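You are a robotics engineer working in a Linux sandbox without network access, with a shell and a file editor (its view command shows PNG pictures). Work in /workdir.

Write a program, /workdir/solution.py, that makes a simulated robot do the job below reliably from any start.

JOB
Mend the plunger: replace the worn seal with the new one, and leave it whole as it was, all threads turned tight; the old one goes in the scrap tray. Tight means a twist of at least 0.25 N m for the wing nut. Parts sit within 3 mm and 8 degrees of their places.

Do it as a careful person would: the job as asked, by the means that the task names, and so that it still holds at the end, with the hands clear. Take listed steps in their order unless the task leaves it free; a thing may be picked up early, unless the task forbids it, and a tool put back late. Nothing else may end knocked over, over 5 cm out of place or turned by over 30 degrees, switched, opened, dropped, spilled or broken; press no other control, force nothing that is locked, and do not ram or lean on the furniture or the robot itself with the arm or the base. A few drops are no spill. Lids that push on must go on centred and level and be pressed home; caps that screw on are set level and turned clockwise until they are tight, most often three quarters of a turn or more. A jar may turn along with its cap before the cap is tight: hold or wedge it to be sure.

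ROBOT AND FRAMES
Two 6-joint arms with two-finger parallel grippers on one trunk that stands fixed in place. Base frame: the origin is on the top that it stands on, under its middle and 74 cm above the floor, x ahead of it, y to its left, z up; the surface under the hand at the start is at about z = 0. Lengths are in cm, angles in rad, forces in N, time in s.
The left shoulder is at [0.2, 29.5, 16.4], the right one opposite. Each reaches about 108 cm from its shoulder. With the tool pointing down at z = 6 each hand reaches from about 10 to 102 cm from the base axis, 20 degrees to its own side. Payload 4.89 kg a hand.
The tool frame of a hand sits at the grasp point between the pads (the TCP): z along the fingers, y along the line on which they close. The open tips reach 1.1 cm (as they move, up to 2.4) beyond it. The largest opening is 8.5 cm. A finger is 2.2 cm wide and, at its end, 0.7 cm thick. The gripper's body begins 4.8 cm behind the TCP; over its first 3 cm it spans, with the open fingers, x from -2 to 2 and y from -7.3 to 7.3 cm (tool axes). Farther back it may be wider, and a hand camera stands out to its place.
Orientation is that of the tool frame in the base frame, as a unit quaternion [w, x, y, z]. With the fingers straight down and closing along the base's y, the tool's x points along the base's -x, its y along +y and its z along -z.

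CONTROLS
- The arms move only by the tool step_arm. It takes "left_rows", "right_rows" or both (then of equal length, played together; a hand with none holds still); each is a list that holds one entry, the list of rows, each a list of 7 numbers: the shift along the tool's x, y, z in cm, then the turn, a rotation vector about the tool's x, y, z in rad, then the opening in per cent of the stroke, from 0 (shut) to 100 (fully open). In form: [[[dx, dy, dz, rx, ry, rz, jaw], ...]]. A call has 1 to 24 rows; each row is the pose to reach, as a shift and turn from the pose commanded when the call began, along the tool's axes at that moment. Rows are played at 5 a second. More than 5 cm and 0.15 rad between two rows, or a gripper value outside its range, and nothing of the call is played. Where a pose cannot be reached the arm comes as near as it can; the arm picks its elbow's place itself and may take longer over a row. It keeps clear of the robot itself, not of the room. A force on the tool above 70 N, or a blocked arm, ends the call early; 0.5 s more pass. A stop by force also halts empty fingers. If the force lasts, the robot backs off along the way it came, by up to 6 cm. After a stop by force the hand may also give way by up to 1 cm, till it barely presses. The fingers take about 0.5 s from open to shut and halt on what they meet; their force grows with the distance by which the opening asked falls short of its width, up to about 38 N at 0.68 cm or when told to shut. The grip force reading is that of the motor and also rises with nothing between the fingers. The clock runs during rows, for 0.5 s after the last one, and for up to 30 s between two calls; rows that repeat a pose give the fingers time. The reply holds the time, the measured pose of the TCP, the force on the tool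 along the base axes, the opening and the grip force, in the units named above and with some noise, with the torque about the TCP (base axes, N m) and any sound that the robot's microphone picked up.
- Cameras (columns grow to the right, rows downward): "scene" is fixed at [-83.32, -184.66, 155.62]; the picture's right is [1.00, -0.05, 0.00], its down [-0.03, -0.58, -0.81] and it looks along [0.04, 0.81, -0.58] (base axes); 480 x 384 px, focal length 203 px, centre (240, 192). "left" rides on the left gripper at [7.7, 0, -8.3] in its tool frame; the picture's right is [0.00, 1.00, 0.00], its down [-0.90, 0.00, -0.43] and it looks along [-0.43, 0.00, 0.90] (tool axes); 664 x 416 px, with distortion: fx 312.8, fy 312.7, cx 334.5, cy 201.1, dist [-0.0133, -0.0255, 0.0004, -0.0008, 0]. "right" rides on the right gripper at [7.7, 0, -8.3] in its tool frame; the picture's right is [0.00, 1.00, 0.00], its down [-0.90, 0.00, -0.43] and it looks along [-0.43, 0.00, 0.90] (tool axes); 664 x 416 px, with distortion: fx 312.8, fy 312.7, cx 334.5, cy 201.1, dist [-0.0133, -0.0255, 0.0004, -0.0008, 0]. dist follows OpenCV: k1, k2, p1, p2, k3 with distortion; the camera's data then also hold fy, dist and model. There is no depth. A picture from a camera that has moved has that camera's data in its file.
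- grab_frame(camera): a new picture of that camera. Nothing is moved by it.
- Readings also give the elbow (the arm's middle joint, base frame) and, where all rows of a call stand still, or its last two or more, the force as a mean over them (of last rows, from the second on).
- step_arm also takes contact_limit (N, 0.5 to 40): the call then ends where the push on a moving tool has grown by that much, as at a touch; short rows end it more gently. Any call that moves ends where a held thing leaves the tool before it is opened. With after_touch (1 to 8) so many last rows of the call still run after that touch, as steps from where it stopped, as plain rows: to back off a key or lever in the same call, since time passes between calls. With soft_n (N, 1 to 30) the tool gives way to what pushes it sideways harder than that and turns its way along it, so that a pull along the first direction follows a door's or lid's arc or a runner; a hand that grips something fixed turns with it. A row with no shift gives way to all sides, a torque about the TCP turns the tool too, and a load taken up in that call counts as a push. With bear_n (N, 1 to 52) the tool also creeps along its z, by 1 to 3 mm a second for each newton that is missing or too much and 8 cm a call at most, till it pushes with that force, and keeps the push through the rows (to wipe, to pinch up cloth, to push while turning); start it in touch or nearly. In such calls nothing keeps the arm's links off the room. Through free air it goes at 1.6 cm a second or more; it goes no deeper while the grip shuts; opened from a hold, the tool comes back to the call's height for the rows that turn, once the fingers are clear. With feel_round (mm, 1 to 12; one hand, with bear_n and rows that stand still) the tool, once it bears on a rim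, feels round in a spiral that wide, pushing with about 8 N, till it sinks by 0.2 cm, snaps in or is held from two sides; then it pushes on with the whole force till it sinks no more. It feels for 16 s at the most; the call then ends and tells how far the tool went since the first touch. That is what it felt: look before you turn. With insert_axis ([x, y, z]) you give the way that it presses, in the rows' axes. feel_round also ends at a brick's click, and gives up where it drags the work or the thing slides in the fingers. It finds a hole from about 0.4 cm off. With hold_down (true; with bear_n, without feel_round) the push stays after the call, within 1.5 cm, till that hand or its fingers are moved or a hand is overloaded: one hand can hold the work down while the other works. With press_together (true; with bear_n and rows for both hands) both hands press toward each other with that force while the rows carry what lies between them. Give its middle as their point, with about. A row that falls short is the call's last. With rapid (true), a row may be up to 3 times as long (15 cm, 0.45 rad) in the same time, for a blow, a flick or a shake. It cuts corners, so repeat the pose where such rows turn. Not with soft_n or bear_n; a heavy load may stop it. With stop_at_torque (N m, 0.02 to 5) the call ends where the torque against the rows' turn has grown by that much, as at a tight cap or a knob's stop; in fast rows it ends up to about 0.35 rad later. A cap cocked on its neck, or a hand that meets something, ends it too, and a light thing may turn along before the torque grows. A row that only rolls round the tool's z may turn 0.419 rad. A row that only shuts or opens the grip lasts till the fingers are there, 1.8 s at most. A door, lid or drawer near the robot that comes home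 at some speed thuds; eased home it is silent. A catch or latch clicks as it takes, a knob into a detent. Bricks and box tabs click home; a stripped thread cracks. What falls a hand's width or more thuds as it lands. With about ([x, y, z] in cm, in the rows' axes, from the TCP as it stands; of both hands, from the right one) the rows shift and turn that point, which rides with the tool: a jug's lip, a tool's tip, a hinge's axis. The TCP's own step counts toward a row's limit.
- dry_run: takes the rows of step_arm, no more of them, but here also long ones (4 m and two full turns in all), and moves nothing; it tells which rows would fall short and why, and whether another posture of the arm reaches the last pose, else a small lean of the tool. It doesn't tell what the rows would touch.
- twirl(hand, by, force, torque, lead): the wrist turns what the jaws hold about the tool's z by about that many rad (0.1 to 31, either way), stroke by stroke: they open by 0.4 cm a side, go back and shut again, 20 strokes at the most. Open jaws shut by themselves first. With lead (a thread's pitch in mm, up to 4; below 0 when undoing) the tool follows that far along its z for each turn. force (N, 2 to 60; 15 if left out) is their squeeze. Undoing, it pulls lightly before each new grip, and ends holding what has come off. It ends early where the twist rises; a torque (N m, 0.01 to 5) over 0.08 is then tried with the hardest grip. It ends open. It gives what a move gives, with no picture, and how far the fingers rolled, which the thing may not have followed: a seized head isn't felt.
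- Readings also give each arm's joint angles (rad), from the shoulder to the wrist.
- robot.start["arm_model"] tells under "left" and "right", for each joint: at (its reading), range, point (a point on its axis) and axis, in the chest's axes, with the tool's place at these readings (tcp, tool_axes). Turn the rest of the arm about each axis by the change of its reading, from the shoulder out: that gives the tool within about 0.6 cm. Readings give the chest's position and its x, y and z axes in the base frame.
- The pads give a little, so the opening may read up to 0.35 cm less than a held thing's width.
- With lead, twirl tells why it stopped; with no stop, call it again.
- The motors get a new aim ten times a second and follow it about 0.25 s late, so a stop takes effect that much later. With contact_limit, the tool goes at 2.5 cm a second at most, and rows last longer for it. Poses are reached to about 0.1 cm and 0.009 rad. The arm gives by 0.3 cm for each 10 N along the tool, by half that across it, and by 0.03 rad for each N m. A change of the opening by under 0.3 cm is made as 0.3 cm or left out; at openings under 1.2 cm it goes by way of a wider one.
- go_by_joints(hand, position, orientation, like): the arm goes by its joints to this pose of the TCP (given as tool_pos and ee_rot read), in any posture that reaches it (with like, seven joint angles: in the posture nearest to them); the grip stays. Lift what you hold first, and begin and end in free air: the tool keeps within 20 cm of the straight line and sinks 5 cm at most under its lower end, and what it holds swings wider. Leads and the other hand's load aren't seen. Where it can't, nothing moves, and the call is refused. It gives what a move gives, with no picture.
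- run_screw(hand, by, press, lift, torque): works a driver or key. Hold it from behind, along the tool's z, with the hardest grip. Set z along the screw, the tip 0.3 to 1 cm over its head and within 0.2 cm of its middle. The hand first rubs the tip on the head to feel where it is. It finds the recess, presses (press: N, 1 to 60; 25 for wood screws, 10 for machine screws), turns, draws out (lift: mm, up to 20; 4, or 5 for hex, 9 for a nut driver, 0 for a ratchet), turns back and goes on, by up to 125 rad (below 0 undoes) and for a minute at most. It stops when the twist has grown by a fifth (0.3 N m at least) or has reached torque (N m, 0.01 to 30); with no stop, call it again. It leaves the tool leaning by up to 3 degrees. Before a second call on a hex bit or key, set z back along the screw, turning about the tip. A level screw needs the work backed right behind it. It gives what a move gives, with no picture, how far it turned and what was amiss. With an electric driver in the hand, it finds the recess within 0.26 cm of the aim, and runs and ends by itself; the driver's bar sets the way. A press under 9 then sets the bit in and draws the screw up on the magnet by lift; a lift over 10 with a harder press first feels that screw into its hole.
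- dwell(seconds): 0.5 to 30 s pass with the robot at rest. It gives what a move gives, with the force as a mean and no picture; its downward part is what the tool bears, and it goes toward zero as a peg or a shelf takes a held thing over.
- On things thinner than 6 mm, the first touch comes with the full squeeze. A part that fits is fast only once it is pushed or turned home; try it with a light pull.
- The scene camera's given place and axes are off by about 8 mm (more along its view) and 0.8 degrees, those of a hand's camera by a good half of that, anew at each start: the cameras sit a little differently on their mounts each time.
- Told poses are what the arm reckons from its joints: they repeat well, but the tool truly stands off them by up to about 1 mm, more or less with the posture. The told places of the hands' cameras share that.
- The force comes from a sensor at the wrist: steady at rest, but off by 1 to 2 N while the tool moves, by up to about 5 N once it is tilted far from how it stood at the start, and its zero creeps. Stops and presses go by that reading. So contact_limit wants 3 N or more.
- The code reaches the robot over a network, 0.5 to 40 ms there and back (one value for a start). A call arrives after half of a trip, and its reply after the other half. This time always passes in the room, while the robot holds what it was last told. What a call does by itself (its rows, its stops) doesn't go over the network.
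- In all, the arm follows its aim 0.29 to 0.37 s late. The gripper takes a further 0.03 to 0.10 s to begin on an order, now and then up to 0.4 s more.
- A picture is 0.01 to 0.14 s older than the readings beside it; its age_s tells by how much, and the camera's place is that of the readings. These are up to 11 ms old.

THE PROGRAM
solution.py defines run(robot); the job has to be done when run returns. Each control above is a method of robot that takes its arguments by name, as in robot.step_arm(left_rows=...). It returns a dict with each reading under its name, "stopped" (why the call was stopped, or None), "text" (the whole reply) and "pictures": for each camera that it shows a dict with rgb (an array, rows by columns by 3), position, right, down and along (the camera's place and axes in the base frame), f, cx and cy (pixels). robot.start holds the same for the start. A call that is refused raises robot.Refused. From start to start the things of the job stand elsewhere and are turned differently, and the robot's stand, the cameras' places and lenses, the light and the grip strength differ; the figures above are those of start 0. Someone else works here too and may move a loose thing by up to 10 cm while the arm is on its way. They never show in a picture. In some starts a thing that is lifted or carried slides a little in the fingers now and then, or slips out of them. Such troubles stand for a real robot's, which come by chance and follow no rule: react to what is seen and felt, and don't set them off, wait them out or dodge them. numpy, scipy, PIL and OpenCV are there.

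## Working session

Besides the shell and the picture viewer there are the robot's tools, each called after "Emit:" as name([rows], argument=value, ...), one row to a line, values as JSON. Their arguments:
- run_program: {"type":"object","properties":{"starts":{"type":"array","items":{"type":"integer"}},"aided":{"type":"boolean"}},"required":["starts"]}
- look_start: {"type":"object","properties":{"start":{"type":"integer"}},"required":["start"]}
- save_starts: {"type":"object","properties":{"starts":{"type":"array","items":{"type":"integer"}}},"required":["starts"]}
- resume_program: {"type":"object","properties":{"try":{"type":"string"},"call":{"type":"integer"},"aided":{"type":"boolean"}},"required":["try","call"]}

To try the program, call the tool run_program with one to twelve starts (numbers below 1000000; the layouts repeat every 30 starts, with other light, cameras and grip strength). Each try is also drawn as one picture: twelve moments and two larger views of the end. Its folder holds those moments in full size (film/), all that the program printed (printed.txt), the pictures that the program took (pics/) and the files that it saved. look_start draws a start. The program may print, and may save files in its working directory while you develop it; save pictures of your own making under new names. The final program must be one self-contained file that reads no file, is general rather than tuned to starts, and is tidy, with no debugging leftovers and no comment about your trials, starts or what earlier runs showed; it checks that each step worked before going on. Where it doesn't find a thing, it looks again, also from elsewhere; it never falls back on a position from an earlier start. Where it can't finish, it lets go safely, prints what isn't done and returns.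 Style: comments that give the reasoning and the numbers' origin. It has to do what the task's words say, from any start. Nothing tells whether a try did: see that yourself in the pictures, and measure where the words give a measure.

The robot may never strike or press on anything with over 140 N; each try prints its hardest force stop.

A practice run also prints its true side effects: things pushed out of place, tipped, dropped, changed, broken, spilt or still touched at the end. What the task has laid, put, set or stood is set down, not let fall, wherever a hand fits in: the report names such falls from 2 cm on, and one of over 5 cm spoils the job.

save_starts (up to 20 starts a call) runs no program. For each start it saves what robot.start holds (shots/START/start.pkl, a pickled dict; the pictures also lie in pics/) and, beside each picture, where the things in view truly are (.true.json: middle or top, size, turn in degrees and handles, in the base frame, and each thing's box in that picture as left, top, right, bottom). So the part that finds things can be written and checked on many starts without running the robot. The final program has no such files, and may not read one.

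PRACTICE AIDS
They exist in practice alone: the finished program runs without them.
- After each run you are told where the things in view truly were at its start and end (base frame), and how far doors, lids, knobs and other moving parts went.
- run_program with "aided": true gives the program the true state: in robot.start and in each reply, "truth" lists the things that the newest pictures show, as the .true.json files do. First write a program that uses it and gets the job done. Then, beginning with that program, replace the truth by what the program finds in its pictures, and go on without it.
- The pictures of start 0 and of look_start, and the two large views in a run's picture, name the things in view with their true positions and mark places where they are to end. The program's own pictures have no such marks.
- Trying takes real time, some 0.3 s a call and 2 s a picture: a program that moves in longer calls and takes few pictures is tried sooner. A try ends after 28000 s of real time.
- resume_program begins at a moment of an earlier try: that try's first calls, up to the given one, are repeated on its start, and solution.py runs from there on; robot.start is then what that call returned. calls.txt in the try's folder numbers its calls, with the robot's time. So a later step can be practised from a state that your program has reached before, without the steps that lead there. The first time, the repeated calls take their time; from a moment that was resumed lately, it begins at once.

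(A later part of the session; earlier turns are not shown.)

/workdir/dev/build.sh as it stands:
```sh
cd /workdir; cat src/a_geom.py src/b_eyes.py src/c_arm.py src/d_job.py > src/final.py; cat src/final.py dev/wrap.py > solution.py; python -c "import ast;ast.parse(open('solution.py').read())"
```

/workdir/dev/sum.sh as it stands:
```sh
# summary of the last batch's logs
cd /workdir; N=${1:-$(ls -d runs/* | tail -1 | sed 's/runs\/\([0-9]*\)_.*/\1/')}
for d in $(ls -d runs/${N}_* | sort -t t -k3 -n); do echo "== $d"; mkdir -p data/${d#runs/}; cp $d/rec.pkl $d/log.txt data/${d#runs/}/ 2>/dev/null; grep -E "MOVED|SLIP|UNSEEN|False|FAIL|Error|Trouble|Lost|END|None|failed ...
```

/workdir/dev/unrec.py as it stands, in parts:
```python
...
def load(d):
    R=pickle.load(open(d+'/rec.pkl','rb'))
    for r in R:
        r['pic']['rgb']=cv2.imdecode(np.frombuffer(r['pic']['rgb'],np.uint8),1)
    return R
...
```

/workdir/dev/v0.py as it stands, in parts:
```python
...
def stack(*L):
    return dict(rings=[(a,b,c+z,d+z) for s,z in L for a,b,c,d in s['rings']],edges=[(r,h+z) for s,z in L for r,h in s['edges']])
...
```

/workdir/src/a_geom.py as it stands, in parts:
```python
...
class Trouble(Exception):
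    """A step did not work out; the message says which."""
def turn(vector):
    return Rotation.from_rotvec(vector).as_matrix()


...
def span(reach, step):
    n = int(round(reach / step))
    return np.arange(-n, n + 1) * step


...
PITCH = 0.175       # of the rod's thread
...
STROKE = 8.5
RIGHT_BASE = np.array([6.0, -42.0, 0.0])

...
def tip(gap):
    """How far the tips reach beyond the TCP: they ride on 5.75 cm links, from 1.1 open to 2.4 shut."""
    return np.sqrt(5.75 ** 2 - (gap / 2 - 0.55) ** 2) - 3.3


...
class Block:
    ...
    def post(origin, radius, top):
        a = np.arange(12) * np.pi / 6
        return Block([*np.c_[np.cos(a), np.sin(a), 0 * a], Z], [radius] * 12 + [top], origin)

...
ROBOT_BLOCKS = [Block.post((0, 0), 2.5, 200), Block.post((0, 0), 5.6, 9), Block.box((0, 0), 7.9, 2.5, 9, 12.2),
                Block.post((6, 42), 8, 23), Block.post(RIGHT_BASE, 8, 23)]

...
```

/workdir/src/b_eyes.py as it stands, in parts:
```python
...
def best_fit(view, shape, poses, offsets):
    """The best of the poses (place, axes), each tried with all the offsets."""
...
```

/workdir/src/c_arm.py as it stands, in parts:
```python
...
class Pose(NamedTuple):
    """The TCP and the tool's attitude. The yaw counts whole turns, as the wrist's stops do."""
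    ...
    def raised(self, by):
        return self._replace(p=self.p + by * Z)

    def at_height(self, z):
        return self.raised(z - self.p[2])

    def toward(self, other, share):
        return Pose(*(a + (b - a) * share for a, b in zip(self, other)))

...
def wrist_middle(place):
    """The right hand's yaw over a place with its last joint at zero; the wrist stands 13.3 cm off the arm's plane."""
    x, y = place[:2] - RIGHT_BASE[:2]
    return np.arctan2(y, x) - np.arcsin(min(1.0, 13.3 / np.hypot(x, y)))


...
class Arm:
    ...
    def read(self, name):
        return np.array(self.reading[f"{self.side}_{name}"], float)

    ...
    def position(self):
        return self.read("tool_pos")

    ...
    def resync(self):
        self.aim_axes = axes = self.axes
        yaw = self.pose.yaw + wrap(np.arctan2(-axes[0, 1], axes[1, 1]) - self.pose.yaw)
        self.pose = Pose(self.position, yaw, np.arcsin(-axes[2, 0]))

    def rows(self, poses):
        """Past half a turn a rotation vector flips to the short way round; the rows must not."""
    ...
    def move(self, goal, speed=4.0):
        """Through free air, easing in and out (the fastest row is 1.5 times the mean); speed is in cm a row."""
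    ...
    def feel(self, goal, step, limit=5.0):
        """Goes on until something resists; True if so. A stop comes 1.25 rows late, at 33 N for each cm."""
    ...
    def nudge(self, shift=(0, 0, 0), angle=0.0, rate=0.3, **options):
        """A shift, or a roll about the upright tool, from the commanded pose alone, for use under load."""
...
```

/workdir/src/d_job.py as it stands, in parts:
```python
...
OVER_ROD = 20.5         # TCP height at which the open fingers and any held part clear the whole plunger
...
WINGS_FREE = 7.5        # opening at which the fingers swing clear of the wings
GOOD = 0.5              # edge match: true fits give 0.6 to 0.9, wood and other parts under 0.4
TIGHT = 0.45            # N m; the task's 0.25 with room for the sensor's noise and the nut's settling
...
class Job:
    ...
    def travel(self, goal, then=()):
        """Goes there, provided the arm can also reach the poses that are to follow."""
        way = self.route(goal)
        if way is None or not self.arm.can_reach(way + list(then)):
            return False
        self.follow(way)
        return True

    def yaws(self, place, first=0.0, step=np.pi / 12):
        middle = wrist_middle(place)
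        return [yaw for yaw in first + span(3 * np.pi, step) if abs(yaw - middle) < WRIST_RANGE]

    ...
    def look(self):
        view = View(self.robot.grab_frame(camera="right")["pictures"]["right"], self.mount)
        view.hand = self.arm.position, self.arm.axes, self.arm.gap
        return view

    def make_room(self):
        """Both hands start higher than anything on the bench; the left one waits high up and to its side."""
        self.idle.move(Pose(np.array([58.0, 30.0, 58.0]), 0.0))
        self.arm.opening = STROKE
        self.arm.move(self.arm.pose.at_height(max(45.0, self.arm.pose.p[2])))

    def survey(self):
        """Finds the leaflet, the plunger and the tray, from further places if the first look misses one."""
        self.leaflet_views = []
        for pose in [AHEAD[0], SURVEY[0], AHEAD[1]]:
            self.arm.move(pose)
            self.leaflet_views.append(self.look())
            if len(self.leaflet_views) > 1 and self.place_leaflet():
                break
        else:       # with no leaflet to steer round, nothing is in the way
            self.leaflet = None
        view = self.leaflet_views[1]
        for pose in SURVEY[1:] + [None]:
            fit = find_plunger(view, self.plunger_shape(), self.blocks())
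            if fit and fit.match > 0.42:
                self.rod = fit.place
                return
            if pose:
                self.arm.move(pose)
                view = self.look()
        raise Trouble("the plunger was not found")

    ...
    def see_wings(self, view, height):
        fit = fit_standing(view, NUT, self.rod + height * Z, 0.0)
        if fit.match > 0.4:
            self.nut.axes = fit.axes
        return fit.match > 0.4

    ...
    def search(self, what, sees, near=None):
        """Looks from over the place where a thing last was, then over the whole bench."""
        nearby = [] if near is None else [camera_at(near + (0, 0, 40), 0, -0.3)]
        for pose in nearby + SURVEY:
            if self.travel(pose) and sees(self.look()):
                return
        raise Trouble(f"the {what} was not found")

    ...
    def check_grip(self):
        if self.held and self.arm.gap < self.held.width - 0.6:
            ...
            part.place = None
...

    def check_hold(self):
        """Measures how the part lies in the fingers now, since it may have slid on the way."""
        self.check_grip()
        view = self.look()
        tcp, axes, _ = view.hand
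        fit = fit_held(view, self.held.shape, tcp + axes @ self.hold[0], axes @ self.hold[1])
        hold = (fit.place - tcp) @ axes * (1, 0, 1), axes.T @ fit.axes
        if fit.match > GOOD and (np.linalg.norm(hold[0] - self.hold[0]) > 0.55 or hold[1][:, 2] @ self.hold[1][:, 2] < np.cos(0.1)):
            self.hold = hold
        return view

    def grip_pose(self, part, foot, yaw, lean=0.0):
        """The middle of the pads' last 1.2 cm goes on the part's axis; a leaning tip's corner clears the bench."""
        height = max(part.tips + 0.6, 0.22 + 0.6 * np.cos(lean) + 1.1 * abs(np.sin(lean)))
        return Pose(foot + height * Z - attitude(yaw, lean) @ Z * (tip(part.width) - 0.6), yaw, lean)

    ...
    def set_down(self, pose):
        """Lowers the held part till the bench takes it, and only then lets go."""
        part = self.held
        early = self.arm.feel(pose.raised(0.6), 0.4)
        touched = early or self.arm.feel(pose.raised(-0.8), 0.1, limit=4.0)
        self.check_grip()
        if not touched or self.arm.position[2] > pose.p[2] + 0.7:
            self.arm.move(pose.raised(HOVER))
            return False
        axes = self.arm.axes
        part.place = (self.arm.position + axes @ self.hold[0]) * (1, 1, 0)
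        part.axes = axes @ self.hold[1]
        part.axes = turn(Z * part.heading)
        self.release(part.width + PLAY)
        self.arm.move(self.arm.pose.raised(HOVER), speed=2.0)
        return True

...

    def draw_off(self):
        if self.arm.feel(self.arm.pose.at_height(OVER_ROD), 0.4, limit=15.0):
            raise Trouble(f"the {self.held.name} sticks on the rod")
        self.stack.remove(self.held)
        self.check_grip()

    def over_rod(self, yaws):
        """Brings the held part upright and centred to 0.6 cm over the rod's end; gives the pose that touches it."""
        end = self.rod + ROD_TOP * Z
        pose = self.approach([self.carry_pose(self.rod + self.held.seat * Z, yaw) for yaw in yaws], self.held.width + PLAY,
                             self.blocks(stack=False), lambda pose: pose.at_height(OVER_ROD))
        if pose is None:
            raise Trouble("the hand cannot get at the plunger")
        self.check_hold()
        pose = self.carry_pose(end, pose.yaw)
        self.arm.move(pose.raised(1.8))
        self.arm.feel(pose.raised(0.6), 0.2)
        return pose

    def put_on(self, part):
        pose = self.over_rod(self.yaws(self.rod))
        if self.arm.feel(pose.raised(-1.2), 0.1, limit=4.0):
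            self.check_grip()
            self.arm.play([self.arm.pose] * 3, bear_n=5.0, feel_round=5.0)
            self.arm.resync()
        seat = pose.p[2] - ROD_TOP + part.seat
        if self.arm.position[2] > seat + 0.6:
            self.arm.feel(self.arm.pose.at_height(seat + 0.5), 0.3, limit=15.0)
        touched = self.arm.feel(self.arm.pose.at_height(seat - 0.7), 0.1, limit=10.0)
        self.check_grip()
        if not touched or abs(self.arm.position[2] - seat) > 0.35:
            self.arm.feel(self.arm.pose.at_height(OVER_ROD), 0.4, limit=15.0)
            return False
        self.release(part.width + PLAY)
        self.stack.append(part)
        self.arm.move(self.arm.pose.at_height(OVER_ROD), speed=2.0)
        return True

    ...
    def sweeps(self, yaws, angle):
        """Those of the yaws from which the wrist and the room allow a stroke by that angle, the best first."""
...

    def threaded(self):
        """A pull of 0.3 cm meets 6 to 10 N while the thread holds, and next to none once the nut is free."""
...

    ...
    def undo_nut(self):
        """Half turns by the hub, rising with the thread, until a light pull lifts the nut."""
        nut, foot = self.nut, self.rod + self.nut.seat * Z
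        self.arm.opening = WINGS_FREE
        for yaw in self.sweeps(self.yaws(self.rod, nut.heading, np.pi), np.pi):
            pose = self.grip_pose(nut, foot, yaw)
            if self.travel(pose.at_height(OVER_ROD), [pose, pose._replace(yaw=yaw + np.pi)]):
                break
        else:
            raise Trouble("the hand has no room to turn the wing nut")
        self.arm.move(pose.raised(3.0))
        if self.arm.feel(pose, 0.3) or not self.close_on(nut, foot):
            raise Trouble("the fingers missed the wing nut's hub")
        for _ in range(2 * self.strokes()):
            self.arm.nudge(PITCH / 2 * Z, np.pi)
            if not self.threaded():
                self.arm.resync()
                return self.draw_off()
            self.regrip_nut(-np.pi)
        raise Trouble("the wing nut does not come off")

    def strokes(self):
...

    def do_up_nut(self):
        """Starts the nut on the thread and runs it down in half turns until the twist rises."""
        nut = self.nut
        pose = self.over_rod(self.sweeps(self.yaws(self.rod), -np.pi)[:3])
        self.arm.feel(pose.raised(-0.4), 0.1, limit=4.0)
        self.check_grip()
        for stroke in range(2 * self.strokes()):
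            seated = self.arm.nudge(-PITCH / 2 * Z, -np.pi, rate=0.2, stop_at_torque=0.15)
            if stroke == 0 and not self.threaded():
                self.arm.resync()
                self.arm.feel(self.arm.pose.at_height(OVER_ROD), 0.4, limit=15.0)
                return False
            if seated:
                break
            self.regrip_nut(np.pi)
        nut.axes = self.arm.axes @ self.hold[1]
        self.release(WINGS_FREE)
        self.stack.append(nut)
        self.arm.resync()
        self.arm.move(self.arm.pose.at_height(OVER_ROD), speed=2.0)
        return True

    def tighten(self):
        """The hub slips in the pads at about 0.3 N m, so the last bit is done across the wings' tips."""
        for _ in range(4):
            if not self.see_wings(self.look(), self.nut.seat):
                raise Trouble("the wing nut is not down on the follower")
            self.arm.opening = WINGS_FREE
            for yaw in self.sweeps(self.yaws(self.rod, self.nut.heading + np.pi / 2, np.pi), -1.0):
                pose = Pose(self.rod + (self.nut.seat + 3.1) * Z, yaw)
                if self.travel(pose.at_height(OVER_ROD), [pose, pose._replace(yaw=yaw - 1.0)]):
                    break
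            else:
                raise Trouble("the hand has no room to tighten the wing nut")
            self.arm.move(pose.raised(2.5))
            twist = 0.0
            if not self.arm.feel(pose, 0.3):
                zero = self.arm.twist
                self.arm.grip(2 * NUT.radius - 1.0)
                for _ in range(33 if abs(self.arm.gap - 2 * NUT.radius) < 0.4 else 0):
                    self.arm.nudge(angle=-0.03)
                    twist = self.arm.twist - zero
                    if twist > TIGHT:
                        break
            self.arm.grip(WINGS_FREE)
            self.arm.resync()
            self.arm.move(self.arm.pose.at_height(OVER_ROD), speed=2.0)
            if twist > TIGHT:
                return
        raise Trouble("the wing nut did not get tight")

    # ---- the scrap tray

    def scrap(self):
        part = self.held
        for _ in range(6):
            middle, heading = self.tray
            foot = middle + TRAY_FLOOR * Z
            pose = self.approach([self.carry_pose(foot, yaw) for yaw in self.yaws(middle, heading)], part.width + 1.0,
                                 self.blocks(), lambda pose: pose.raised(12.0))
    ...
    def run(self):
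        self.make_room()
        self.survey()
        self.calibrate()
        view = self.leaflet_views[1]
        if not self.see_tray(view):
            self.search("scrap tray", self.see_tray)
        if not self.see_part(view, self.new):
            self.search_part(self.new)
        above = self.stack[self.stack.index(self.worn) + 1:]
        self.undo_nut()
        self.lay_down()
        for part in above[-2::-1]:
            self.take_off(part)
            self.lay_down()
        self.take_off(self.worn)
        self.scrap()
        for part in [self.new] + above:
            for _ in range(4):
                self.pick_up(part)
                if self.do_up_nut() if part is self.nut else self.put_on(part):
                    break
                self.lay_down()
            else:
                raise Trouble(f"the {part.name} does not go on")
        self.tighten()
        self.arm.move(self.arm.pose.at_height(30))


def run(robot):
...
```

View /workdir/m.png

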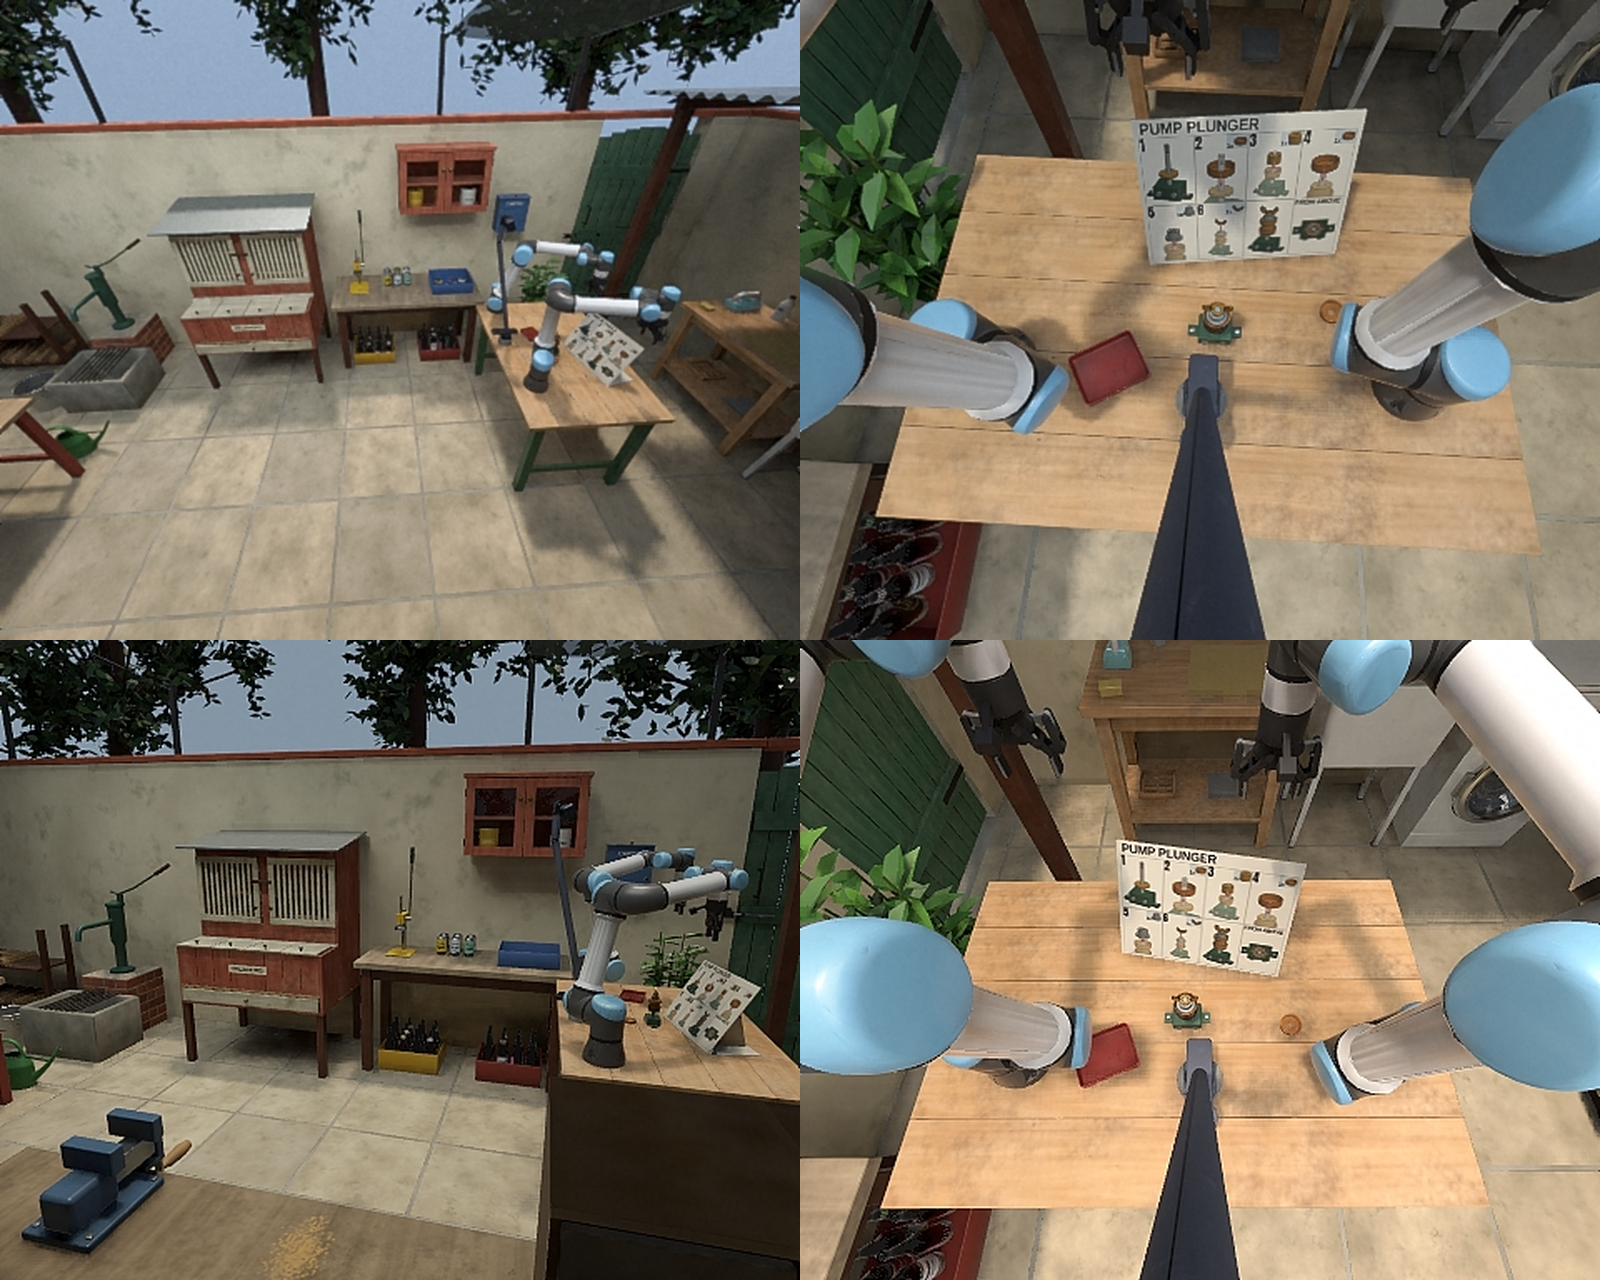

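```bash
cd /workdir && cat > dev/e10.py <<'EOF'
import re
def run(robot):
    j=Job(robot); a=j.arm; L=j.idle
    L.move(L.pose.at_height(45))
    for h in (0,.87,1.74,2.6):
        L.move(Pose(np.array([6,42,58.])+turn(Z*h)@(46,-13.3,0),h))
    print('PARK',j.idle.position,j.idle.read('joint angles'),j.idle.read('elbow'))
    a.opening=6.2; a.move(a.pose.at_height(45))
    a.move(Pose(np.array([28.,-8,36]),0.8)); a.move(Pose(np.array([28.,-8,22]),0.8))
    T=[(6,22.1),(2,26),(15.1,22),(12,28),(21.2,31.9),(18,34),(26.9,38.5),(22,42),(38.5,35.4),(30,48),(-3,18),(45,45)]
    for t in T:
        p=np.array([*t,3.0]); m=wrist_middle(p); s=''
        for d in (-1.6,0,1.6):
            g=Pose(p,m+d); legs=[a.pose.toward(g.at_height(16),k/3) for k in (1,2,3)]+[g]
            x=robot.dry_run(**a.rows(legs))['text']; q=re.search(r'\(row (\d): (.*?); short by (.*?) cm',x)
            s+=' | '+(q.group(1)+' '+q.group(2)[-14:]+' '+q.group(3) if q else 'ok')
        print(t,round(m,2),s)
EOF
cat src/a_geom.py src/b_eyes.py src/c_arm.py src/d_job.py dev/e10.py > solution.py; python - <<'EOF'
import pickle
for k in range(30):
    d=pickle.load(open(f'/workdir/shots/{k}/start.pkl','rb')); print(k,d['left_tool_pos'],d['right_tool_pos'],end=' | ' if k%3<2 else '\n')
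EOF
```

```text
0 [55.97, 4.07, 34.27] [55.4, -49.8, 40.15] | 1 [58.67, 33.22, 34.77] [52.8, -18.92, 33.8] | 2 [52.93, 18.59, 35.09] [56.65, -30.35, 35.39]
3 [47.19, 5.18, 39.46] [55.29, -56.67, 40.66] | 4 [37.82, 8.67, 42.74] [56.6, -40.32, 37.05] | 5 [50.27, 24.94, 35.81] [53.51, -16.88, 39.2]
6 [56.62, 24.64, 37.32] [59.9, -20.68, 33.22] | 7 [45.75, 12.65, 43.5] [50.26, -25.04, 42.37] | 8 [43.76, 18.29, 43.08] [58.93, -22.18, 34.25]
9 [46.45, 9.69, 35.34] [42.38, -36.74, 43.26] | 10 [52.42, 33.25, 34.14] [47.13, -5.56, 39.1] | 11 [46.69, 8.72, 35.6] [53.85, -35.98, 33.49]
12 [37.67, 9.44, 43.64] [61.89, -40.44, 36.1] | 13 [55.92, 4.81, 38.48] [56.31, -40.57, 36.71] | 14 [46.66, 8.81, 38.27] [49.14, -46.52, 43.4]
15 [51.92, 21.24, 37.02] [51.6, -22.13, 41.44] | 16 [44.3, 17.02, 42.71] [52.75, -19.13, 39.41] | 17 [45.72, 12.78, 41.93] [62.64, -36.69, 33.88]
18 [44.83, 48.99, 42.87] [47.39, 0.69, 40.12] | 19 [47.7, 29.54, 43.52] [45.65, -13.03, 40.23] | 20 [46.17, 10.88, 39.12] [58.41, -35.88, 39.79]
21 [47.18, 4.94, 42.86] [47.91, -29.32, 38.68] | 22 [50.57, 24.27, 42.65] [45.14, -14.66, 43.18] | 23 [38.57, -4.52, 38.42] [36.5, -49.24, 38.41]
24 [55.5, 8.4, 35.53] [52.63, -37.64, 40.29] | 25 [53.94, 15.47, 36.77] [56.31, -28.57, 37.2] | 26 [43.78, 35.07, 36.64] [46.65, -8.83, 39.09]
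27 [51.97, 21.1, 41.79] [50.19, -25.11, 37.73] | 28 [54.54, 44.37, 41.02] [55.75, -6.49, 36.67] | 29 [47.14, 30.46, 38.78] [46.86, -7.36, 40.91]
```

Emit:
run_program(starts=[4], aided=true)

```text
start 4: the program ran to its end; ended at 27 s after 44 calls; force stops 0; side effects: none; picture: runs/020_start4/film.png
truly, at the start (base frame, cm): new seal middle [20.7, -27.0, 0.8], turned -176.0 degrees; brass spacer middle [15.0, -2.0, 8.4], turned -90.0 degrees; seal middle [15.0, -2.0, 10.6], turned -90.0 degrees; follower middle [15.0, -2.0, 11.5], turned -90.0 degrees; wing nut middle [15.0, -2.0, 14.2], turned -90.0 degrees; worn seal middle [15.0, -2.0, 7.4], turned -90.0 degrees; scrap tray top [5.8, 19.1, 0.4], turned -60.0 degrees; leaflet middle [41.9, -6.5, 13.3], turned -83.0 degrees
truly, at the end (base frame, cm): new seal middle [20.7, -27.0, 0.8], turned -176.0 degrees; brass spacer middle [15.0, -2.0, 8.4], turned -90.0 degrees; seal middle [15.0, -2.0, 10.6], turned -90.0 degrees; follower middle [15.0, -2.0, 11.5], turned -90.0 degrees; wing nut middle [15.0, -2.0, 14.2], turned -90.0 degrees; worn seal middle [15.0, -2.0, 7.4], turned -90.0 degrees; scrap tray top [5.8, 19.1, 0.4], turned -60.0 degrees; leaflet middle [41.9, -6.5, 13.3], turned -83.0 degrees; scrap tray middle [5.8, 19.1, 1.2], turned -60.0 degrees
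PARK [-26.59  77.1   58.02] [-2.606  0.108  0.     0.817  0.927  1.567 -0.005] [ 2.39 44.9  58.7 ]
(6, 22.1) 1.36  | ok | ok | ok
(2, 26) 1.43  | 4 e robot's body 1.8 | ok | 4 e robot's body 1.9
(15.1, 22) 1.22  | ok | ok | ok
(12, 28) 1.29  | 4 e robot's body 1.8 | ok | 4 e robot's body 1.9
(21.2, 31.9) 1.19  | ok | ok | ok
(18, 34) 1.24  | 4  the other arm 11.9 | 4  the other arm 10.8 | ok
(26.9, 38.5) 1.16  | ok | ok | ok
(22, 42) 1.23  | 4  the other arm 11.9 | 4  the other arm 9.3 | ok
(38.5, 35.4) 1.01  | ok | ok | ok
(30, 48) 1.17  | 3  the shoulder) 4.1 | 3  the shoulder) 4.1 | 3  the shoulder) 4.0
(-3, 18) 1.5  | ok | ok | ok
(45, 45) 1.01  | 3  the shoulder) 6.4 | 3  the shoulder) 6.4 | 3  the shoulder) 6.3
```

```bash
cd /workdir && python - <<'EOF'
s=open('src/d_job.py').read()
def sub(a,b,new):
    global s
    i=s.index(a); j=s.index(b,i); s=s[:i]+new+s[j:]
sub("    def make_room(self):","    def survey(",'''    def make_room(self):
        """Both hands start higher than anything on the bench. The left arm swings round to the back, high
        up and close to its base, which turns its shoulder away from the bench."""
        self.arm.opening = STROKE
        self.idle.move(self.idle.pose.at_height(45.0))
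        for heading in np.linspace(0, 2.6, 4):
            self.idle.move(Pose(LEFT_BASE + turn(Z * heading) @ (46, -13.3, 58), heading))
        self.arm.move(self.arm.pose.at_height(45.0))

''')
sub("    def check_hold(self):","    def grip_pose(",'''    def check_hold(self):
        """Measures how the part lies in the fingers now, since it may have slid on the way."""
        self.check_grip()
        view = self.look()
        tcp, axes, _ = view.hand
        foot = tcp + axes @ self.hold[0]
        fit = best_fit(view, self.held.shape, [(foot, axes @ self.hold[1])], np.outer(span(0.9, 0.05) + 0.5, -Z))
        if fit.match > 0.4 and np.linalg.norm(fit.place - foot) > 0.3:
            self.hold = (fit.place - tcp) @ axes, self.hold[1]
        return view

''')
sub("    def draw_off(self):","    def over_rod(",'''    def slide(self, height):
        """Moves the held part along the rod. Its bore has 0.1 cm of play, so where it catches on an edge
        of the thread it is eased back and tried that much to each side in turn."""
        start = self.arm.pose
        back = 0.15 * np.sign(start.p[2] - height)
        for side in (0 * Y, Y, -Y, X, -X):
            line = start._replace(p=start.p + 0.12 * start.axes @ side)
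            if side.any():
                self.arm.feel(line.at_height(self.arm.pose.p[2] + back), 0.1, limit=15.0)
            caught = self.arm.feel(line.at_height(height), 0.2 if side.any() else 0.4, limit=15.0)
            self.check_grip()
            if not caught:
                return True
        return False

    def draw_off(self):
        if not self.slide(OVER_ROD):
            raise Trouble(f"the {self.held.name} sticks on the rod")
        self.stack.remove(self.held)

''')
s=s.replace('''        if self.arm.position[2] > seat + 0.6:
            self.arm.feel(self.arm.pose.at_height(seat + 0.5), 0.3, limit=15.0)
''','''        if self.arm.position[2] > seat + 0.6:
            self.slide(seat + 0.5)
''').replace('''        if not touched or abs(self.arm.position[2] - seat) > 0.35:
            self.arm.feel(self.arm.pose.at_height(OVER_ROD), 0.4, limit=15.0)''','''        if not touched or not -0.4 < self.arm.position[2] - seat < 1.0:
            self.slide(OVER_ROD)''')
s=s.replace("self.arm.position[2] > pose.p[2] + 0.7","self.arm.position[2] > pose.p[2] + 1.2")
s=s.replace('''        for _ in range(2 * self.strokes()):
            self.arm.nudge(PITCH / 2 * Z, np.pi)
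            if not self.threaded():''','''        for stroke in range(2 * self.strokes()):
            self.arm.nudge(PITCH / 2 * Z, np.pi)
            if stroke > self.strokes() - 5 and not self.threaded():''')
sub("    def tighten(self):","    # ---- the scrap tray",'''    def tighten(self):
        """The hub slips in the pads at about 0.3 N m, so for the last bit the fingers' edges push the wings."""
        for _ in range(6):
            if not self.see_wings(self.look(), self.nut.seat):
                raise Trouble("the wing nut is not down on the follower")
            self.arm.opening = PUSHING
            for yaw in self.sweeps(self.yaws(self.rod, self.nut.heading - 0.4, np.pi), -1.4):
                pose = Pose(self.rod + (self.nut.seat + 0.5 + tip(PUSHING)) * Z, yaw)
                if self.travel(pose.at_height(OVER_ROD), [pose, pose._replace(yaw=yaw - 1.4)]):
                    break
            else:
                raise Trouble("the hand has no room to tighten the wing nut")
            self.arm.move(pose.raised(2.8))
            twist = 0.0
            if not self.arm.feel(pose, 0.3):
                zero = self.arm.twist
                self.arm.nudge(angle=-0.9, rate=0.05, stop_at_torque=0.12)
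                while twist < TIGHT and self.arm.pose.yaw > yaw - 1.4:
                    self.arm.nudge(angle=-0.025)
                    twist = self.arm.twist - zero
                self.arm.nudge(angle=0.3)
            self.arm.resync()
            self.arm.move(self.arm.pose.at_height(OVER_ROD), speed=2.0)
            if twist >= TIGHT:
                return
        raise Trouble("the wing nut did not get tight")

''')
s=s.replace('''GOOD = 0.5 ''','''PUSHING = 3.6           # opening at which the fingers' edges meet the wings, 0.9 rad from straight
GOOD = 0.5 ''')
s=s.replace("        self.arm.move(self.arm.pose.at_height(30))\n","        self.arm.move(self.arm.pose.at_height(30))\n        self.look()\n")
open('src/d_job.py','w').write(s)
s=open('src/a_geom.py').read()
s=s.replace("RIGHT_BASE = np.array([6.0, -42.0, 0.0])","LEFT_BASE, RIGHT_BASE = np.array([6.0, 42.0, 0.0]), np.array([6.0, -42.0, 0.0])").replace("Block.post((6, 42), 8, 23)","Block.post(LEFT_BASE, 8, 23)")
open('src/a_geom.py','w').write(s)
EOF
sh dev/build.sh
```

```text
(no output)
```

Emit:
run_program(starts=[1,4,7,14,18,19,23,28], aided=true)

```text
start 1: the program ran to its end; ended at 666 s after 327 calls; force stops 0; side effects: none; picture: runs/021_start1/film.png
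truly, at the start (base frame, cm): worn seal middle [30.0, -2.0, 7.4], turned -90.0 degrees; scrap tray top [36.9, 31.3, 0.4], turned -89.0 degrees; leaflet middle [55.1, -26.4, 13.3], turned -95.0 degrees; scrap tray middle [36.9, 31.3, 1.2], turned -89.0 degrees
truly, at the end (base frame, cm): new seal middle [30.0, -2.0, 7.4], turned 51.0 degrees; seal middle [30.0, -1.9, 10.6], turned -105.0 degrees; follower middle [30.0, -2.0, 11.5], turned -90.0 degrees; wing nut middle [30.0, -2.0, 14.2], turned 119.0 degrees; worn seal middle [36.9, 31.3, 1.2], turned -120.0 degrees; scrap tray top [36.9, 31.3, 0.4], turned -89.0 degrees; leaflet middle [55.1, -26.4, 13.3], turned -95.0 degrees; scrap tray middle [36.9, 31.3, 1.2], turned -89.0 degrees

start 4: the program ran to its end; ended at 224 s after 106 calls; force stops 0; side effects: none; picture: runs/021_start4/film.png
truly, at the start (base frame, cm): new seal middle [20.7, -27.0, 0.8], turned -176.0 degrees; brass spacer middle [15.0, -2.0, 8.4], turned -90.0 degrees; seal middle [15.0, -2.0, 10.6], turned -90.0 degrees; follower middle [15.0, -2.0, 11.5], turned -90.0 degrees; wing nut middle [15.0, -2.0, 14.2], turned -90.0 degrees; worn seal middle [15.0, -2.0, 7.4], turned -90.0 degrees; scrap tray top [5.8, 19.1, 0.4], turned -60.0 degrees; leaflet middle [41.9, -6.5, 13.3], turned -83.0 degrees
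truly, at the end (base frame, cm): new seal middle [20.7, -27.0, 0.8], turned -176.0 degrees; brass spacer middle [15.0, -2.0, 8.4], turned -90.0 degrees; seal middle [14.9, -2.0, 10.6], turned -90.0 degrees; follower middle [20.8, 22.6, 1.3], turned -86.0 degrees; wing nut middle [22.6, -14.9, 1.4], turned -130.0 degrees; worn seal middle [15.0, -2.0, 7.4], turned -90.0 degrees; scrap tray top [5.8, 19.1, 0.4], turned -60.0 degrees; scrap tray middle [5.8, 19.1, 1.2], turned -60.0 degrees; leaflet middle [41.9, -6.5, 13.3], turned -83.0 degrees
FAIL Trouble('the right arm did not get to [21.  22.6  7.8]')

start 7: the program ran to its end; ended at 328 s after 163 calls; force stops 0; side effects: pp worn is still touched; picture: runs/021_start7/film.png
truly, at the start (base frame, cm): brass spacer middle [25.0, -7.0, 8.4], turned -90.0 degrees; seal middle [25.0, -7.0, 10.6], turned -90.0 degrees; follower middle [25.0, -7.0, 11.5], turned -90.0 degrees; wing nut middle [25.0, -7.0, 14.2], turned -90.0 degrees; worn seal middle [25.0, -7.0, 7.4], turned -90.0 degrees; scrap tray top [30.5, 18.9, 0.4], turned -110.0 degrees; leaflet middle [46.1, -28.6, 13.3], turned -88.0 degrees
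truly, at the end (base frame, cm): new seal middle [9.5, -16.4, 0.8], turned -69.0 degrees; brass spacer middle [44.9, 13.5, 1.4], turned -90.0 degrees; seal middle [11.9, 16.4, 0.8], turned -75.0 degrees; follower middle [40.4, 3.0, 1.3], turned -90.0 degrees; wing nut middle [17.9, 6.0, 1.4], turned -121.0 degrees; worn seal middle [25.0, -6.9, 12.5], turned -90.0 degrees; scrap tray top [30.5, 18.9, 0.4], turned -110.0 degrees; scrap tray middle [30.5, 18.9, 1.2], turned -110.0 degrees; leaflet middle [46.1, -28.6, 13.3], turned -88.0 degrees
FAIL Trouble('the lower seal sticks on the rod')

start 14: the program ran to its end; ended at 15 s after 6 calls; force stops 1, the hardest at 82 N; side effects: none; picture: runs/021_start14/film.png
truly, at the start (base frame, cm): brass spacer middle [30.0, -12.0, 8.4], turned -90.0 degrees; seal middle [30.0, -12.0, 10.6], turned -90.0 degrees; follower middle [30.0, -12.0, 11.5], turned -90.0 degrees; wing nut middle [30.0, -12.0, 14.2], turned -90.0 degrees; worn seal middle [30.0, -12.0, 7.4], turned -90.0 degrees; scrap tray top [43.7, 18.4, 0.4], turned -111.0 degrees; scrap tray middle [43.7, 18.4, 1.2], turned -111.0 degrees; leaflet middle [57.7, -22.0, 13.3], turned -98.0 degrees
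truly, at the end (base frame, cm): brass spacer middle [30.0, -12.0, 8.4], turned -90.0 degrees; seal middle [30.0, -12.0, 10.6], turned -90.0 degrees; follower middle [30.0, -12.0, 11.5], turned -90.0 degrees; wing nut middle [30.0, -12.0, 14.2], turned -90.0 degrees; worn seal middle [30.0, -12.0, 7.4], turned -90.0 degrees; scrap tray top [43.7, 18.4, 0.4], turned -111.0 degrees; leaflet middle [57.7, -22.0, 13.3], turned -98.0 degrees
FAIL Trouble('the left arm did not get to [-26.6  77.1  58. ]')

start 18: the program ran to its end; ended at 324 s after 163 calls; force stops 0; side effects: pp worn is still touched; picture: runs/021_start18/film.png
truly, at the start (base frame, cm): new seal middle [20.9, 2.3, 0.8], turned -118.0 degrees; brass spacer middle [30.0, 3.0, 8.4], turned -90.0 degrees; seal middle [30.0, 3.0, 10.6], turned -90.0 degrees; follower middle [30.0, 3.0, 11.5], turned -90.0 degrees; wing nut middle [30.0, 3.0, 14.2], turned -90.0 degrees; worn seal middle [30.0, 3.0, 7.4], turned -90.0 degrees; scrap tray top [26.9, 38.5, 0.4], turned -105.0 degrees; leaflet middle [49.7, -4.1, 13.3], turned -79.0 degrees
truly, at the end (base frame, cm): new seal middle [20.9, 2.3, 0.8], turned -118.0 degrees; brass spacer middle [39.1, 25.5, 1.4], turned -88.0 degrees; seal middle [18.0, -10.5, 0.8], turned -105.0 degrees; follower middle [21.0, 15.0, 1.3], turned -75.0 degrees; wing nut middle [30.1, -12.0, 1.4], turned -125.0 degrees; worn seal middle [29.9, 3.1, 12.5], turned -89.0 degrees; scrap tray top [26.9, 38.5, 0.4], turned -105.0 degrees; leaflet middle [49.7, -4.1, 13.3], turned -79.0 degrees; scrap tray middle [26.9, 38.5, 1.2], turned -105.0 degrees
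FAIL Trouble('the lower seal sticks on the rod')

start 19: the program ran to its end; ended at 406 s after 220 calls; force stops 0; side effects: pp low is still touched; plunger leaflet is still touched; picture: runs/021_start19/film.png
truly, at the start (base frame, cm): new seal middle [13.0, -22.2, 0.8], turned -66.0 degrees; seal middle [15.0, 3.0, 10.6], turned -90.0 degrees; follower middle [15.0, 3.0, 11.5], turned -90.0 degrees; wing nut middle [15.0, 3.0, 14.2], turned -90.0 degrees; scrap tray top [6.0, 22.1, 0.4], turned -68.0 degrees; leaflet middle [39.0, -1.4, 13.3], turned -100.0 degrees
truly, at the end (base frame, cm): new seal middle [49.8, 27.3, 5.9], turned 39.0 degrees; brass spacer middle [24.1, 10.6, 1.4], turned -71.0 degrees; seal middle [34.6, -31.5, 0.8], turned -149.0 degrees; follower middle [18.1, -11.9, 1.3], turned -104.0 degrees; wing nut middle [22.5, 19.5, 1.4], turned -105.0 degrees; worn seal middle [5.8, 22.0, 1.2], turned -112.0 degrees; scrap tray top [6.0, 22.1, 0.4], turned -68.0 degrees; leaflet middle [38.9, -1.6, 13.3], turned -100.0 degrees; scrap tray middle [6.0, 22.1, 1.2], turned -68.0 degrees
FAIL Trouble('the right arm did not get to [49.2 27.3  6.6]')

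start 23: the program ran to its end; ended at 519 s after 263 calls; force stops 0; side effects: none; picture: runs/021_start23/film.png
truly, at the start (base frame, cm): brass spacer middle [20.0, -12.0, 8.4], turned -90.0 degrees; seal middle [20.0, -12.0, 10.6], turned -90.0 degrees; follower middle [20.0, -12.0, 11.5], turned -90.0 degrees; wing nut middle [20.0, -12.0, 14.2], turned -90.0 degrees; worn seal middle [20.0, -12.0, 7.4], turned -90.0 degrees; scrap tray top [29.2, -7.2, 0.4], turned 96.0 degrees; leaflet middle [48.7, -25.4, 13.3], turned -93.0 degrees; scrap tray middle [29.2, -7.2, 1.2], turned 96.0 degrees
truly, at the end (base frame, cm): new seal middle [20.0, -12.0, 7.4], turned -165.0 degrees; brass spacer middle [20.1, -12.0, 8.4], turned -90.0 degrees; seal middle [20.0, -12.0, 10.6], turned -76.0 degrees; follower middle [20.0, -12.0, 11.5], turned -104.0 degrees; wing nut middle [22.4, 2.9, 0.9], turned -138.0 degrees; worn seal middle [29.2, -7.4, 1.2], turned -149.0 degrees; scrap tray top [29.2, -7.2, 0.4], turned 96.0 degrees; scrap tray middle [29.2, -7.2, 1.2], turned 96.0 degrees
FAIL Trouble('the right arm did not get to [17.9  7.4 20.5]')

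start 28: the program ran to its end; ended at 329 s after 166 calls; force stops 0; side effects: none; picture: runs/021_start28/film.png
truly, at the start (base frame, cm): scrap tray top [21.2, 31.9, 0.4], turned -98.0 degrees; leaflet middle [44.1, -22.1, 13.3], turned -72.0 degrees
truly, at the end (base frame, cm): new seal middle [10.1, -2.9, 0.8], turned -126.0 degrees; follower middle [13.5, 12.0, 1.3], turned -60.0 degrees; wing nut middle [25.5, 12.0, 1.4], turned -123.0 degrees; worn seal middle [21.4, 31.8, 1.2], turned 38.0 degrees; scrap tray top [21.2, 31.9, 0.4], turned -98.0 degrees; scrap tray middle [21.2, 31.9, 1.2], turned -98.0 degrees
FAIL Trouble('the new seal lies where the hand cannot get at it')
```

```bash
cd /workdir && sh dev/sum.sh
```

```text
== runs/021_start1
[89 193]   hold wing nut pic 7 slid [0. 0. 0.] tilt 0.1 | err [ 0.15 -0.02 -0.31] true tilt 0 SLIP
[327 666] END
== runs/021_start4
[105 224] FAIL wn
    raise Trouble(f"the {self.side} arm did not get to {np.round(there.p, 1)}")
<run_path>.Trouble: the right arm did not get to [21.  22.6  7.8]
== runs/021_start7
[162 328] FAIL Traceback (most recent call last):
    try: _run(Spy(robot)); log('END')
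    raise Trouble(f"the {self.held.name} sticks on the rod")
<run_path>.Trouble: the lower seal sticks on the rod
== runs/021_start14
[5 15] FAIL Traceback (most recent call last):
    try: _run(Spy(robot)); log('END')
    raise Trouble(f"the {self.side} arm did not get to {np.round(there.p, 1)}")
<run_path>.Trouble: the left arm did not get to [-26.6  77.1  58. ]
== runs/021_start18
[162 324] FAIL Traceback (most recent call last):
    try: _run(Spy(robot)); log('END')
    raise Trouble(f"the {self.held.name} sticks on the rod")
<run_path>.Trouble: the lower seal sticks on the rod
== runs/021_start19
[147 302]   hold spacer pic 15 slid [-0.   -0.    0.45] tilt 0.6 | err [ 0.08  0.04 -0.14] true tilt 0 SLIP
[149 306] set_down -> False
[178 363]   dry: right hand would fall short: row 5, 6 (row 5: the arm would meet the robot's body; short by 3.4 cm and 0.0 rad; no clear posture reaches the last pose
[179 363]   dry: right hand would fall short: row 5, 6 (row 5: the arm would meet the robot's body; short by 3.4 cm and 0.0 rad; no clear posture reaches the last pose
[180 363]   dry: right hand would fall short: row 5, 6 (row 5: the arm would meet the robot's body; short by 3.3 cm and 0.0 rad; no clear posture reaches the last pose
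[219 406] FAIL wn
    raise Trouble(f"the {self.side} arm did not get to {np.round(there.p, 1)}")
<run_path>.Trouble: the right arm did not get to [49.2 27.3  6.6]
== runs/021_start23
[262 519] FAIL y_pose(self.rod + self.held.seat * Z, yaw) for yaw in yaws], self.held.width + PLAY,
                         self.blocks(stack=False), lambda pose: pose.at_height(OVER_ROD))
    raise Trouble(f"the {self.side} arm did not get to {np.round(there.p, 1)}")
<run_path>.Trouble: the right arm did not get to [17.9  7.4 20.5]
== runs/021_start28
[165 328]   approach None
[165 328] FAIL Traceback (most recent call last):
    try: _run(Spy(robot)); log('END')
    raise Trouble(f"the {part.name} lies where the hand cannot get at it")
<run_path>.Trouble: the new seal lies where the hand cannot get at it
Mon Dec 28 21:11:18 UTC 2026
```

```bash
cd /workdir && cat runs/021_start14/log.txt | cut -c1-300 | head; cat runs/021_start14/calls.txt; for k in 4 23 19; do echo == $k; grep -v dry runs/021_start$k/log.txt | grep -B9 FAIL | cut -c1-260; done; echo; tail -22 runs/021_start1/calls_dev.txt | cut -c1-150; tail -8 runs/021_start1/log.txt | cut -c1-200
```

```text
[5 15]   stop: row 7 (left hand): the force on the tool passed its limit at [49.19, -46.47, 43.38] [-0.7, 0.8, -0.7] gap 8.53 stops so far: 1, the hardest at 82 N
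[5 15] FAIL Traceback (most recent call last):
  File "solution.py", line 1307, in run
    try: _run(Spy(robot)); log('END')
         ~~~~^^^^^^^^^^^^
  File "solution.py", line 1220, in run
    Job(robot).run()
    ~~~~~~~~~~~~~~^^
  File "solution.py", line 1190, in run
    self.make_room()
1 1.7 s step_arm
2 4.8 s step_arm
3 9.0 s step_arm
4 13.3 s step_arm
5 15.1 s step_arm
6 15.1 s grab_frame
== 4
[85 189] lay_down 
[88 194]   approach (array([ 22.5 , -15.  ,   2.65]), np.float64(0.79), np.float64(0.01))
[89 194]   hold wing nut pic 7 slid [0. 0. 0.] tilt 0.1 | err [0.15 0.04 0.05] true tilt 0 
[89 194] set_down 
[91 199]   stop: row 10 touch; the commanded pose now lies on the row's line, [22.47, -14.98, 2.6] [-0.8, 0.4, -0.1] gap 2.28
[93 203] take_off follower
[96 207]   approach (array([14.91, -1.92, 13.97]), np.float64(1.05), 0.0)
[102 219] lay_down 
[105 224]   stop: row 8 (right hand): the held thing left the tool; the comman [21.11, 22.56, 7.87] [-1.0, 0.8, 0.1] gap 2.0
[105 224] FAIL wn
== 23
[242 487]   hold follower pic 27 slid [0. 0. 0.] tilt 0.3 | err [0.08 0.01 0.05] true tilt 0 
[247 500]   stop: row 12 touch; the commanded pose now lies on the row's line, [19.97, -12.05, 13.95] [-0.1, 0.2, 0.6] gap 3.0
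[249 504] pick_up wing nut
[252 508]   approach (array([18.02,  7.51,  2.64]), np.float64(1.05), 0)
[253 508]   see wing nut True [17.92  7.35  0.  ] pic 28 err [ 0.02 -0.05] tilt 0
[254 508]   approach (array([17.92,  7.35,  2.64]), np.float64(1.05), 0)
[255 508]   see wing nut True [17.92  7.35  0.  ] pic 29 err [ 0.02 -0.05] tilt 0
[260 517] do_up_nut 
[262 519]   stop: row 5 (right hand): the held thing left the tool; the comman [17.9, 7.34, 16.17] [-0.1, -0.3, -0.7] gap 1.25
[262 519] FAIL y_pose(self.rod + self.held.seat * Z, yaw) for yaw in yaws], self.held.width + PLAY,
== 19
[205 381]   stop:  [13.38, -22.06, 6.0] [-0.5, 0.6, 0.0] gap 6.76 hardest press of base, trunk or arm so far: 72 N stops so far: 1
[206 384]   stop:  [13.38, -22.07, 2.56] [-0.4, 0.7, 0.1] gap 6.76 hardest press of base, trunk or arm so far: 72 N stops so far: 1
[207 385]   stop:  [13.38, -22.07, 2.57] [-0.7, 0.8, 0.6] gap 5.17 hardest press of base, trunk or arm so far: 72 N stops so far: 1
[209 388]   stop:  [13.37, -22.14, 6.6] [-0.3, 1.1, -0.6] gap 5.17 hardest press of base, trunk or arm so far: 72 N stops so far: 1
[209 388] lay_down 
[216 394]   stop:  [13.29, -22.05, 30.59] [-0.5, 0.9, -0.7] gap 5.17 hardest press of base, trunk or arm so far: 72 N stops so far: 1
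[217 398]   stop:  [31.27, 2.62, 30.72] [0.1, 0.0, -0.6] gap 5.17 hardest press of base, trunk or arm so far: 72 N stops so far: 1
[218 403]   stop:  [49.16, 27.2, 30.67] [0.5, -0.5, 0.1] gap 5.17 hardest press of base, trunk or arm so far: 72 N stops so far: 1
[219 406]   stop:  [49.45, 27.59, 7.64] [0.7, -0.9, 0.6] gap 5.17 the right forearm leant on something, up to 47 N hardest press of base, trunk or arm so far: 72 N stops so far: 1
[219 406] FAIL wn

303 624.0 ['do_up_nut'] [30.07, -2.06, 15.58] [0.34, -0.86, -0.38] [0.07, 0.1, 0.0] 7.55 0.0
304 626.9 ['do_up_nut'] [30.04, -1.83, 15.57] [0.2, -0.83, -0.55] [0.12, 0.0, -0.01] 7.55 0.0
305 628.6 ['do_up_nut'] [29.96, -1.87, 15.56] [-1.71, -1.97, -0.23] [0.03, 0.1, -0.02] 2.21 19.8
306 633.5 ['do_up_nut'] [30.07, -2.06, 15.47] [-0.24, -7.42, -0.17] [-0.12, -0.02, 0.08] 2.21 19.2
307 635.4 ['do_up_nut'] [30.07, -2.06, 15.47] [-0.08, -0.57, -0.25] [0.04, 0.01, -0.02] 7.55 0.1
308 638.3 ['do_up_nut'] [30.07, -1.85, 15.51] [0.27, -0.68, -0.45] [0.09, -0.02, -0.03] 7.55 0.0
309 640.0 ['do_up_nut'] [29.97, -1.9, 15.53] [-1.58, -2.1, -0.18] [0.02, 0.15, 0.01] 2.21 20.3
310 641.0 ['do_up_nut'] [29.98, -1.85, 15.52] [-0.3, -0.9, 0.4] [0.1, 0.08, -0.05] 2.24 21.0
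311 642.5 ['do_up_nut'] [29.98, -1.86, 15.52] [0.06, -0.68, 0.47] [0.09, 0.0, 0.0] 7.55 0.1
312 644.4 ['do_up_nut'] [29.98, -1.86, 20.49] [-0.02, -0.57, -0.42] [0.08, 0.02, -0.04] 7.55 0.0
315 646.0 ['tighten'] [30.07, -1.93, 20.46] [0.78, -0.86, -0.57] [0.1, 0.13, -0.02] 3.64 0.0
316 647.3 ['tighten'] [30.08, -1.93, 18.42] [0.36, -0.66, -0.39] [0.09, -0.01, -0.01] 3.64 0.1
317 650.2 ['tighten'] [30.11, -1.9, 15.67] [0.5, -1.4, -0.2] [0.19, 0.06, -0.02] 3.64 0.0
318 653.2 ['tighten'] [30.04, -2.0, 15.61] [0.2, -0.9, -0.5] [0.12, 0.02, -0.02] 3.64 0.1
319 654.6 ['tighten'] [30.03, -2.02, 15.61] [-0.28, -0.93, -0.42] [0.02, -0.05, 0.01] 3.67 0.4
320 656.1 ['tighten'] [30.02, -2.02, 15.61] [0.25, -0.84, -0.61] [0.06, 0.04, 0.27] 3.71 1.6
321 658.3 ['tighten'] [30.02, -2.01, 15.62] [0.6, -0.97, -0.48] [0.14, 0.06, 0.02] 3.57 0.4
322 659.8 ['tighten'] [30.01, -2.01, 15.61] [0.53, -1.44, -0.96] [0.16, 0.05, 0.27] 3.64 1.6
323 661.2 ['tighten'] [30.01, -2.0, 15.61] [0.71, -1.52, -0.67] [0.17, 0.09, 0.53] 3.67 2.2
324 662.7 ['tighten'] [30.01, -2.0, 15.61] [0.33, -1.0, -0.58] [0.16, 0.07, -0.01] 3.54 0.1
325 664.6 ['tighten'] [30.01, -1.96, 20.49] [0.11, -1.05, -0.67] [0.09, 0.08, -0.02] 3.54 0.0
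326 666.5 [] [30.01, -2.0, 29.99] [-0.26, -1.1, -0.82] [0.17, 0.0, -0.01] 3.54 0.1
[256 500] do_up_nut 
[259 506]   approach (array([30.07, -1.87, 15.52]), np.float64(2.09), np.float64(-0.0))
[260 506]   hold wing nut pic 31 slid [0. 0. 0.] tilt 0.7 | err [-0.12 -0.01  0.02] true tilt 1 
[263 512]   stop: row 8 touch; the commanded pose now lies on the row's line,  [29.97, -1.91, 16.53] [-0.4, -0.9, -0.6] gap 2.24
[310 641]   stop: row 3 (right hand): the torque grew by the amount asked; the [29.98, -1.85, 15.52] [-0.3, -0.9, 0.4] gap 2.24
[312 644] tighten 
[318 653]   stop: row 13 (right hand): the torque grew by the amount asked; th [30.04, -2.0, 15.61] [0.2, -0.9, -0.5] gap 3.64
[327 666] END
```

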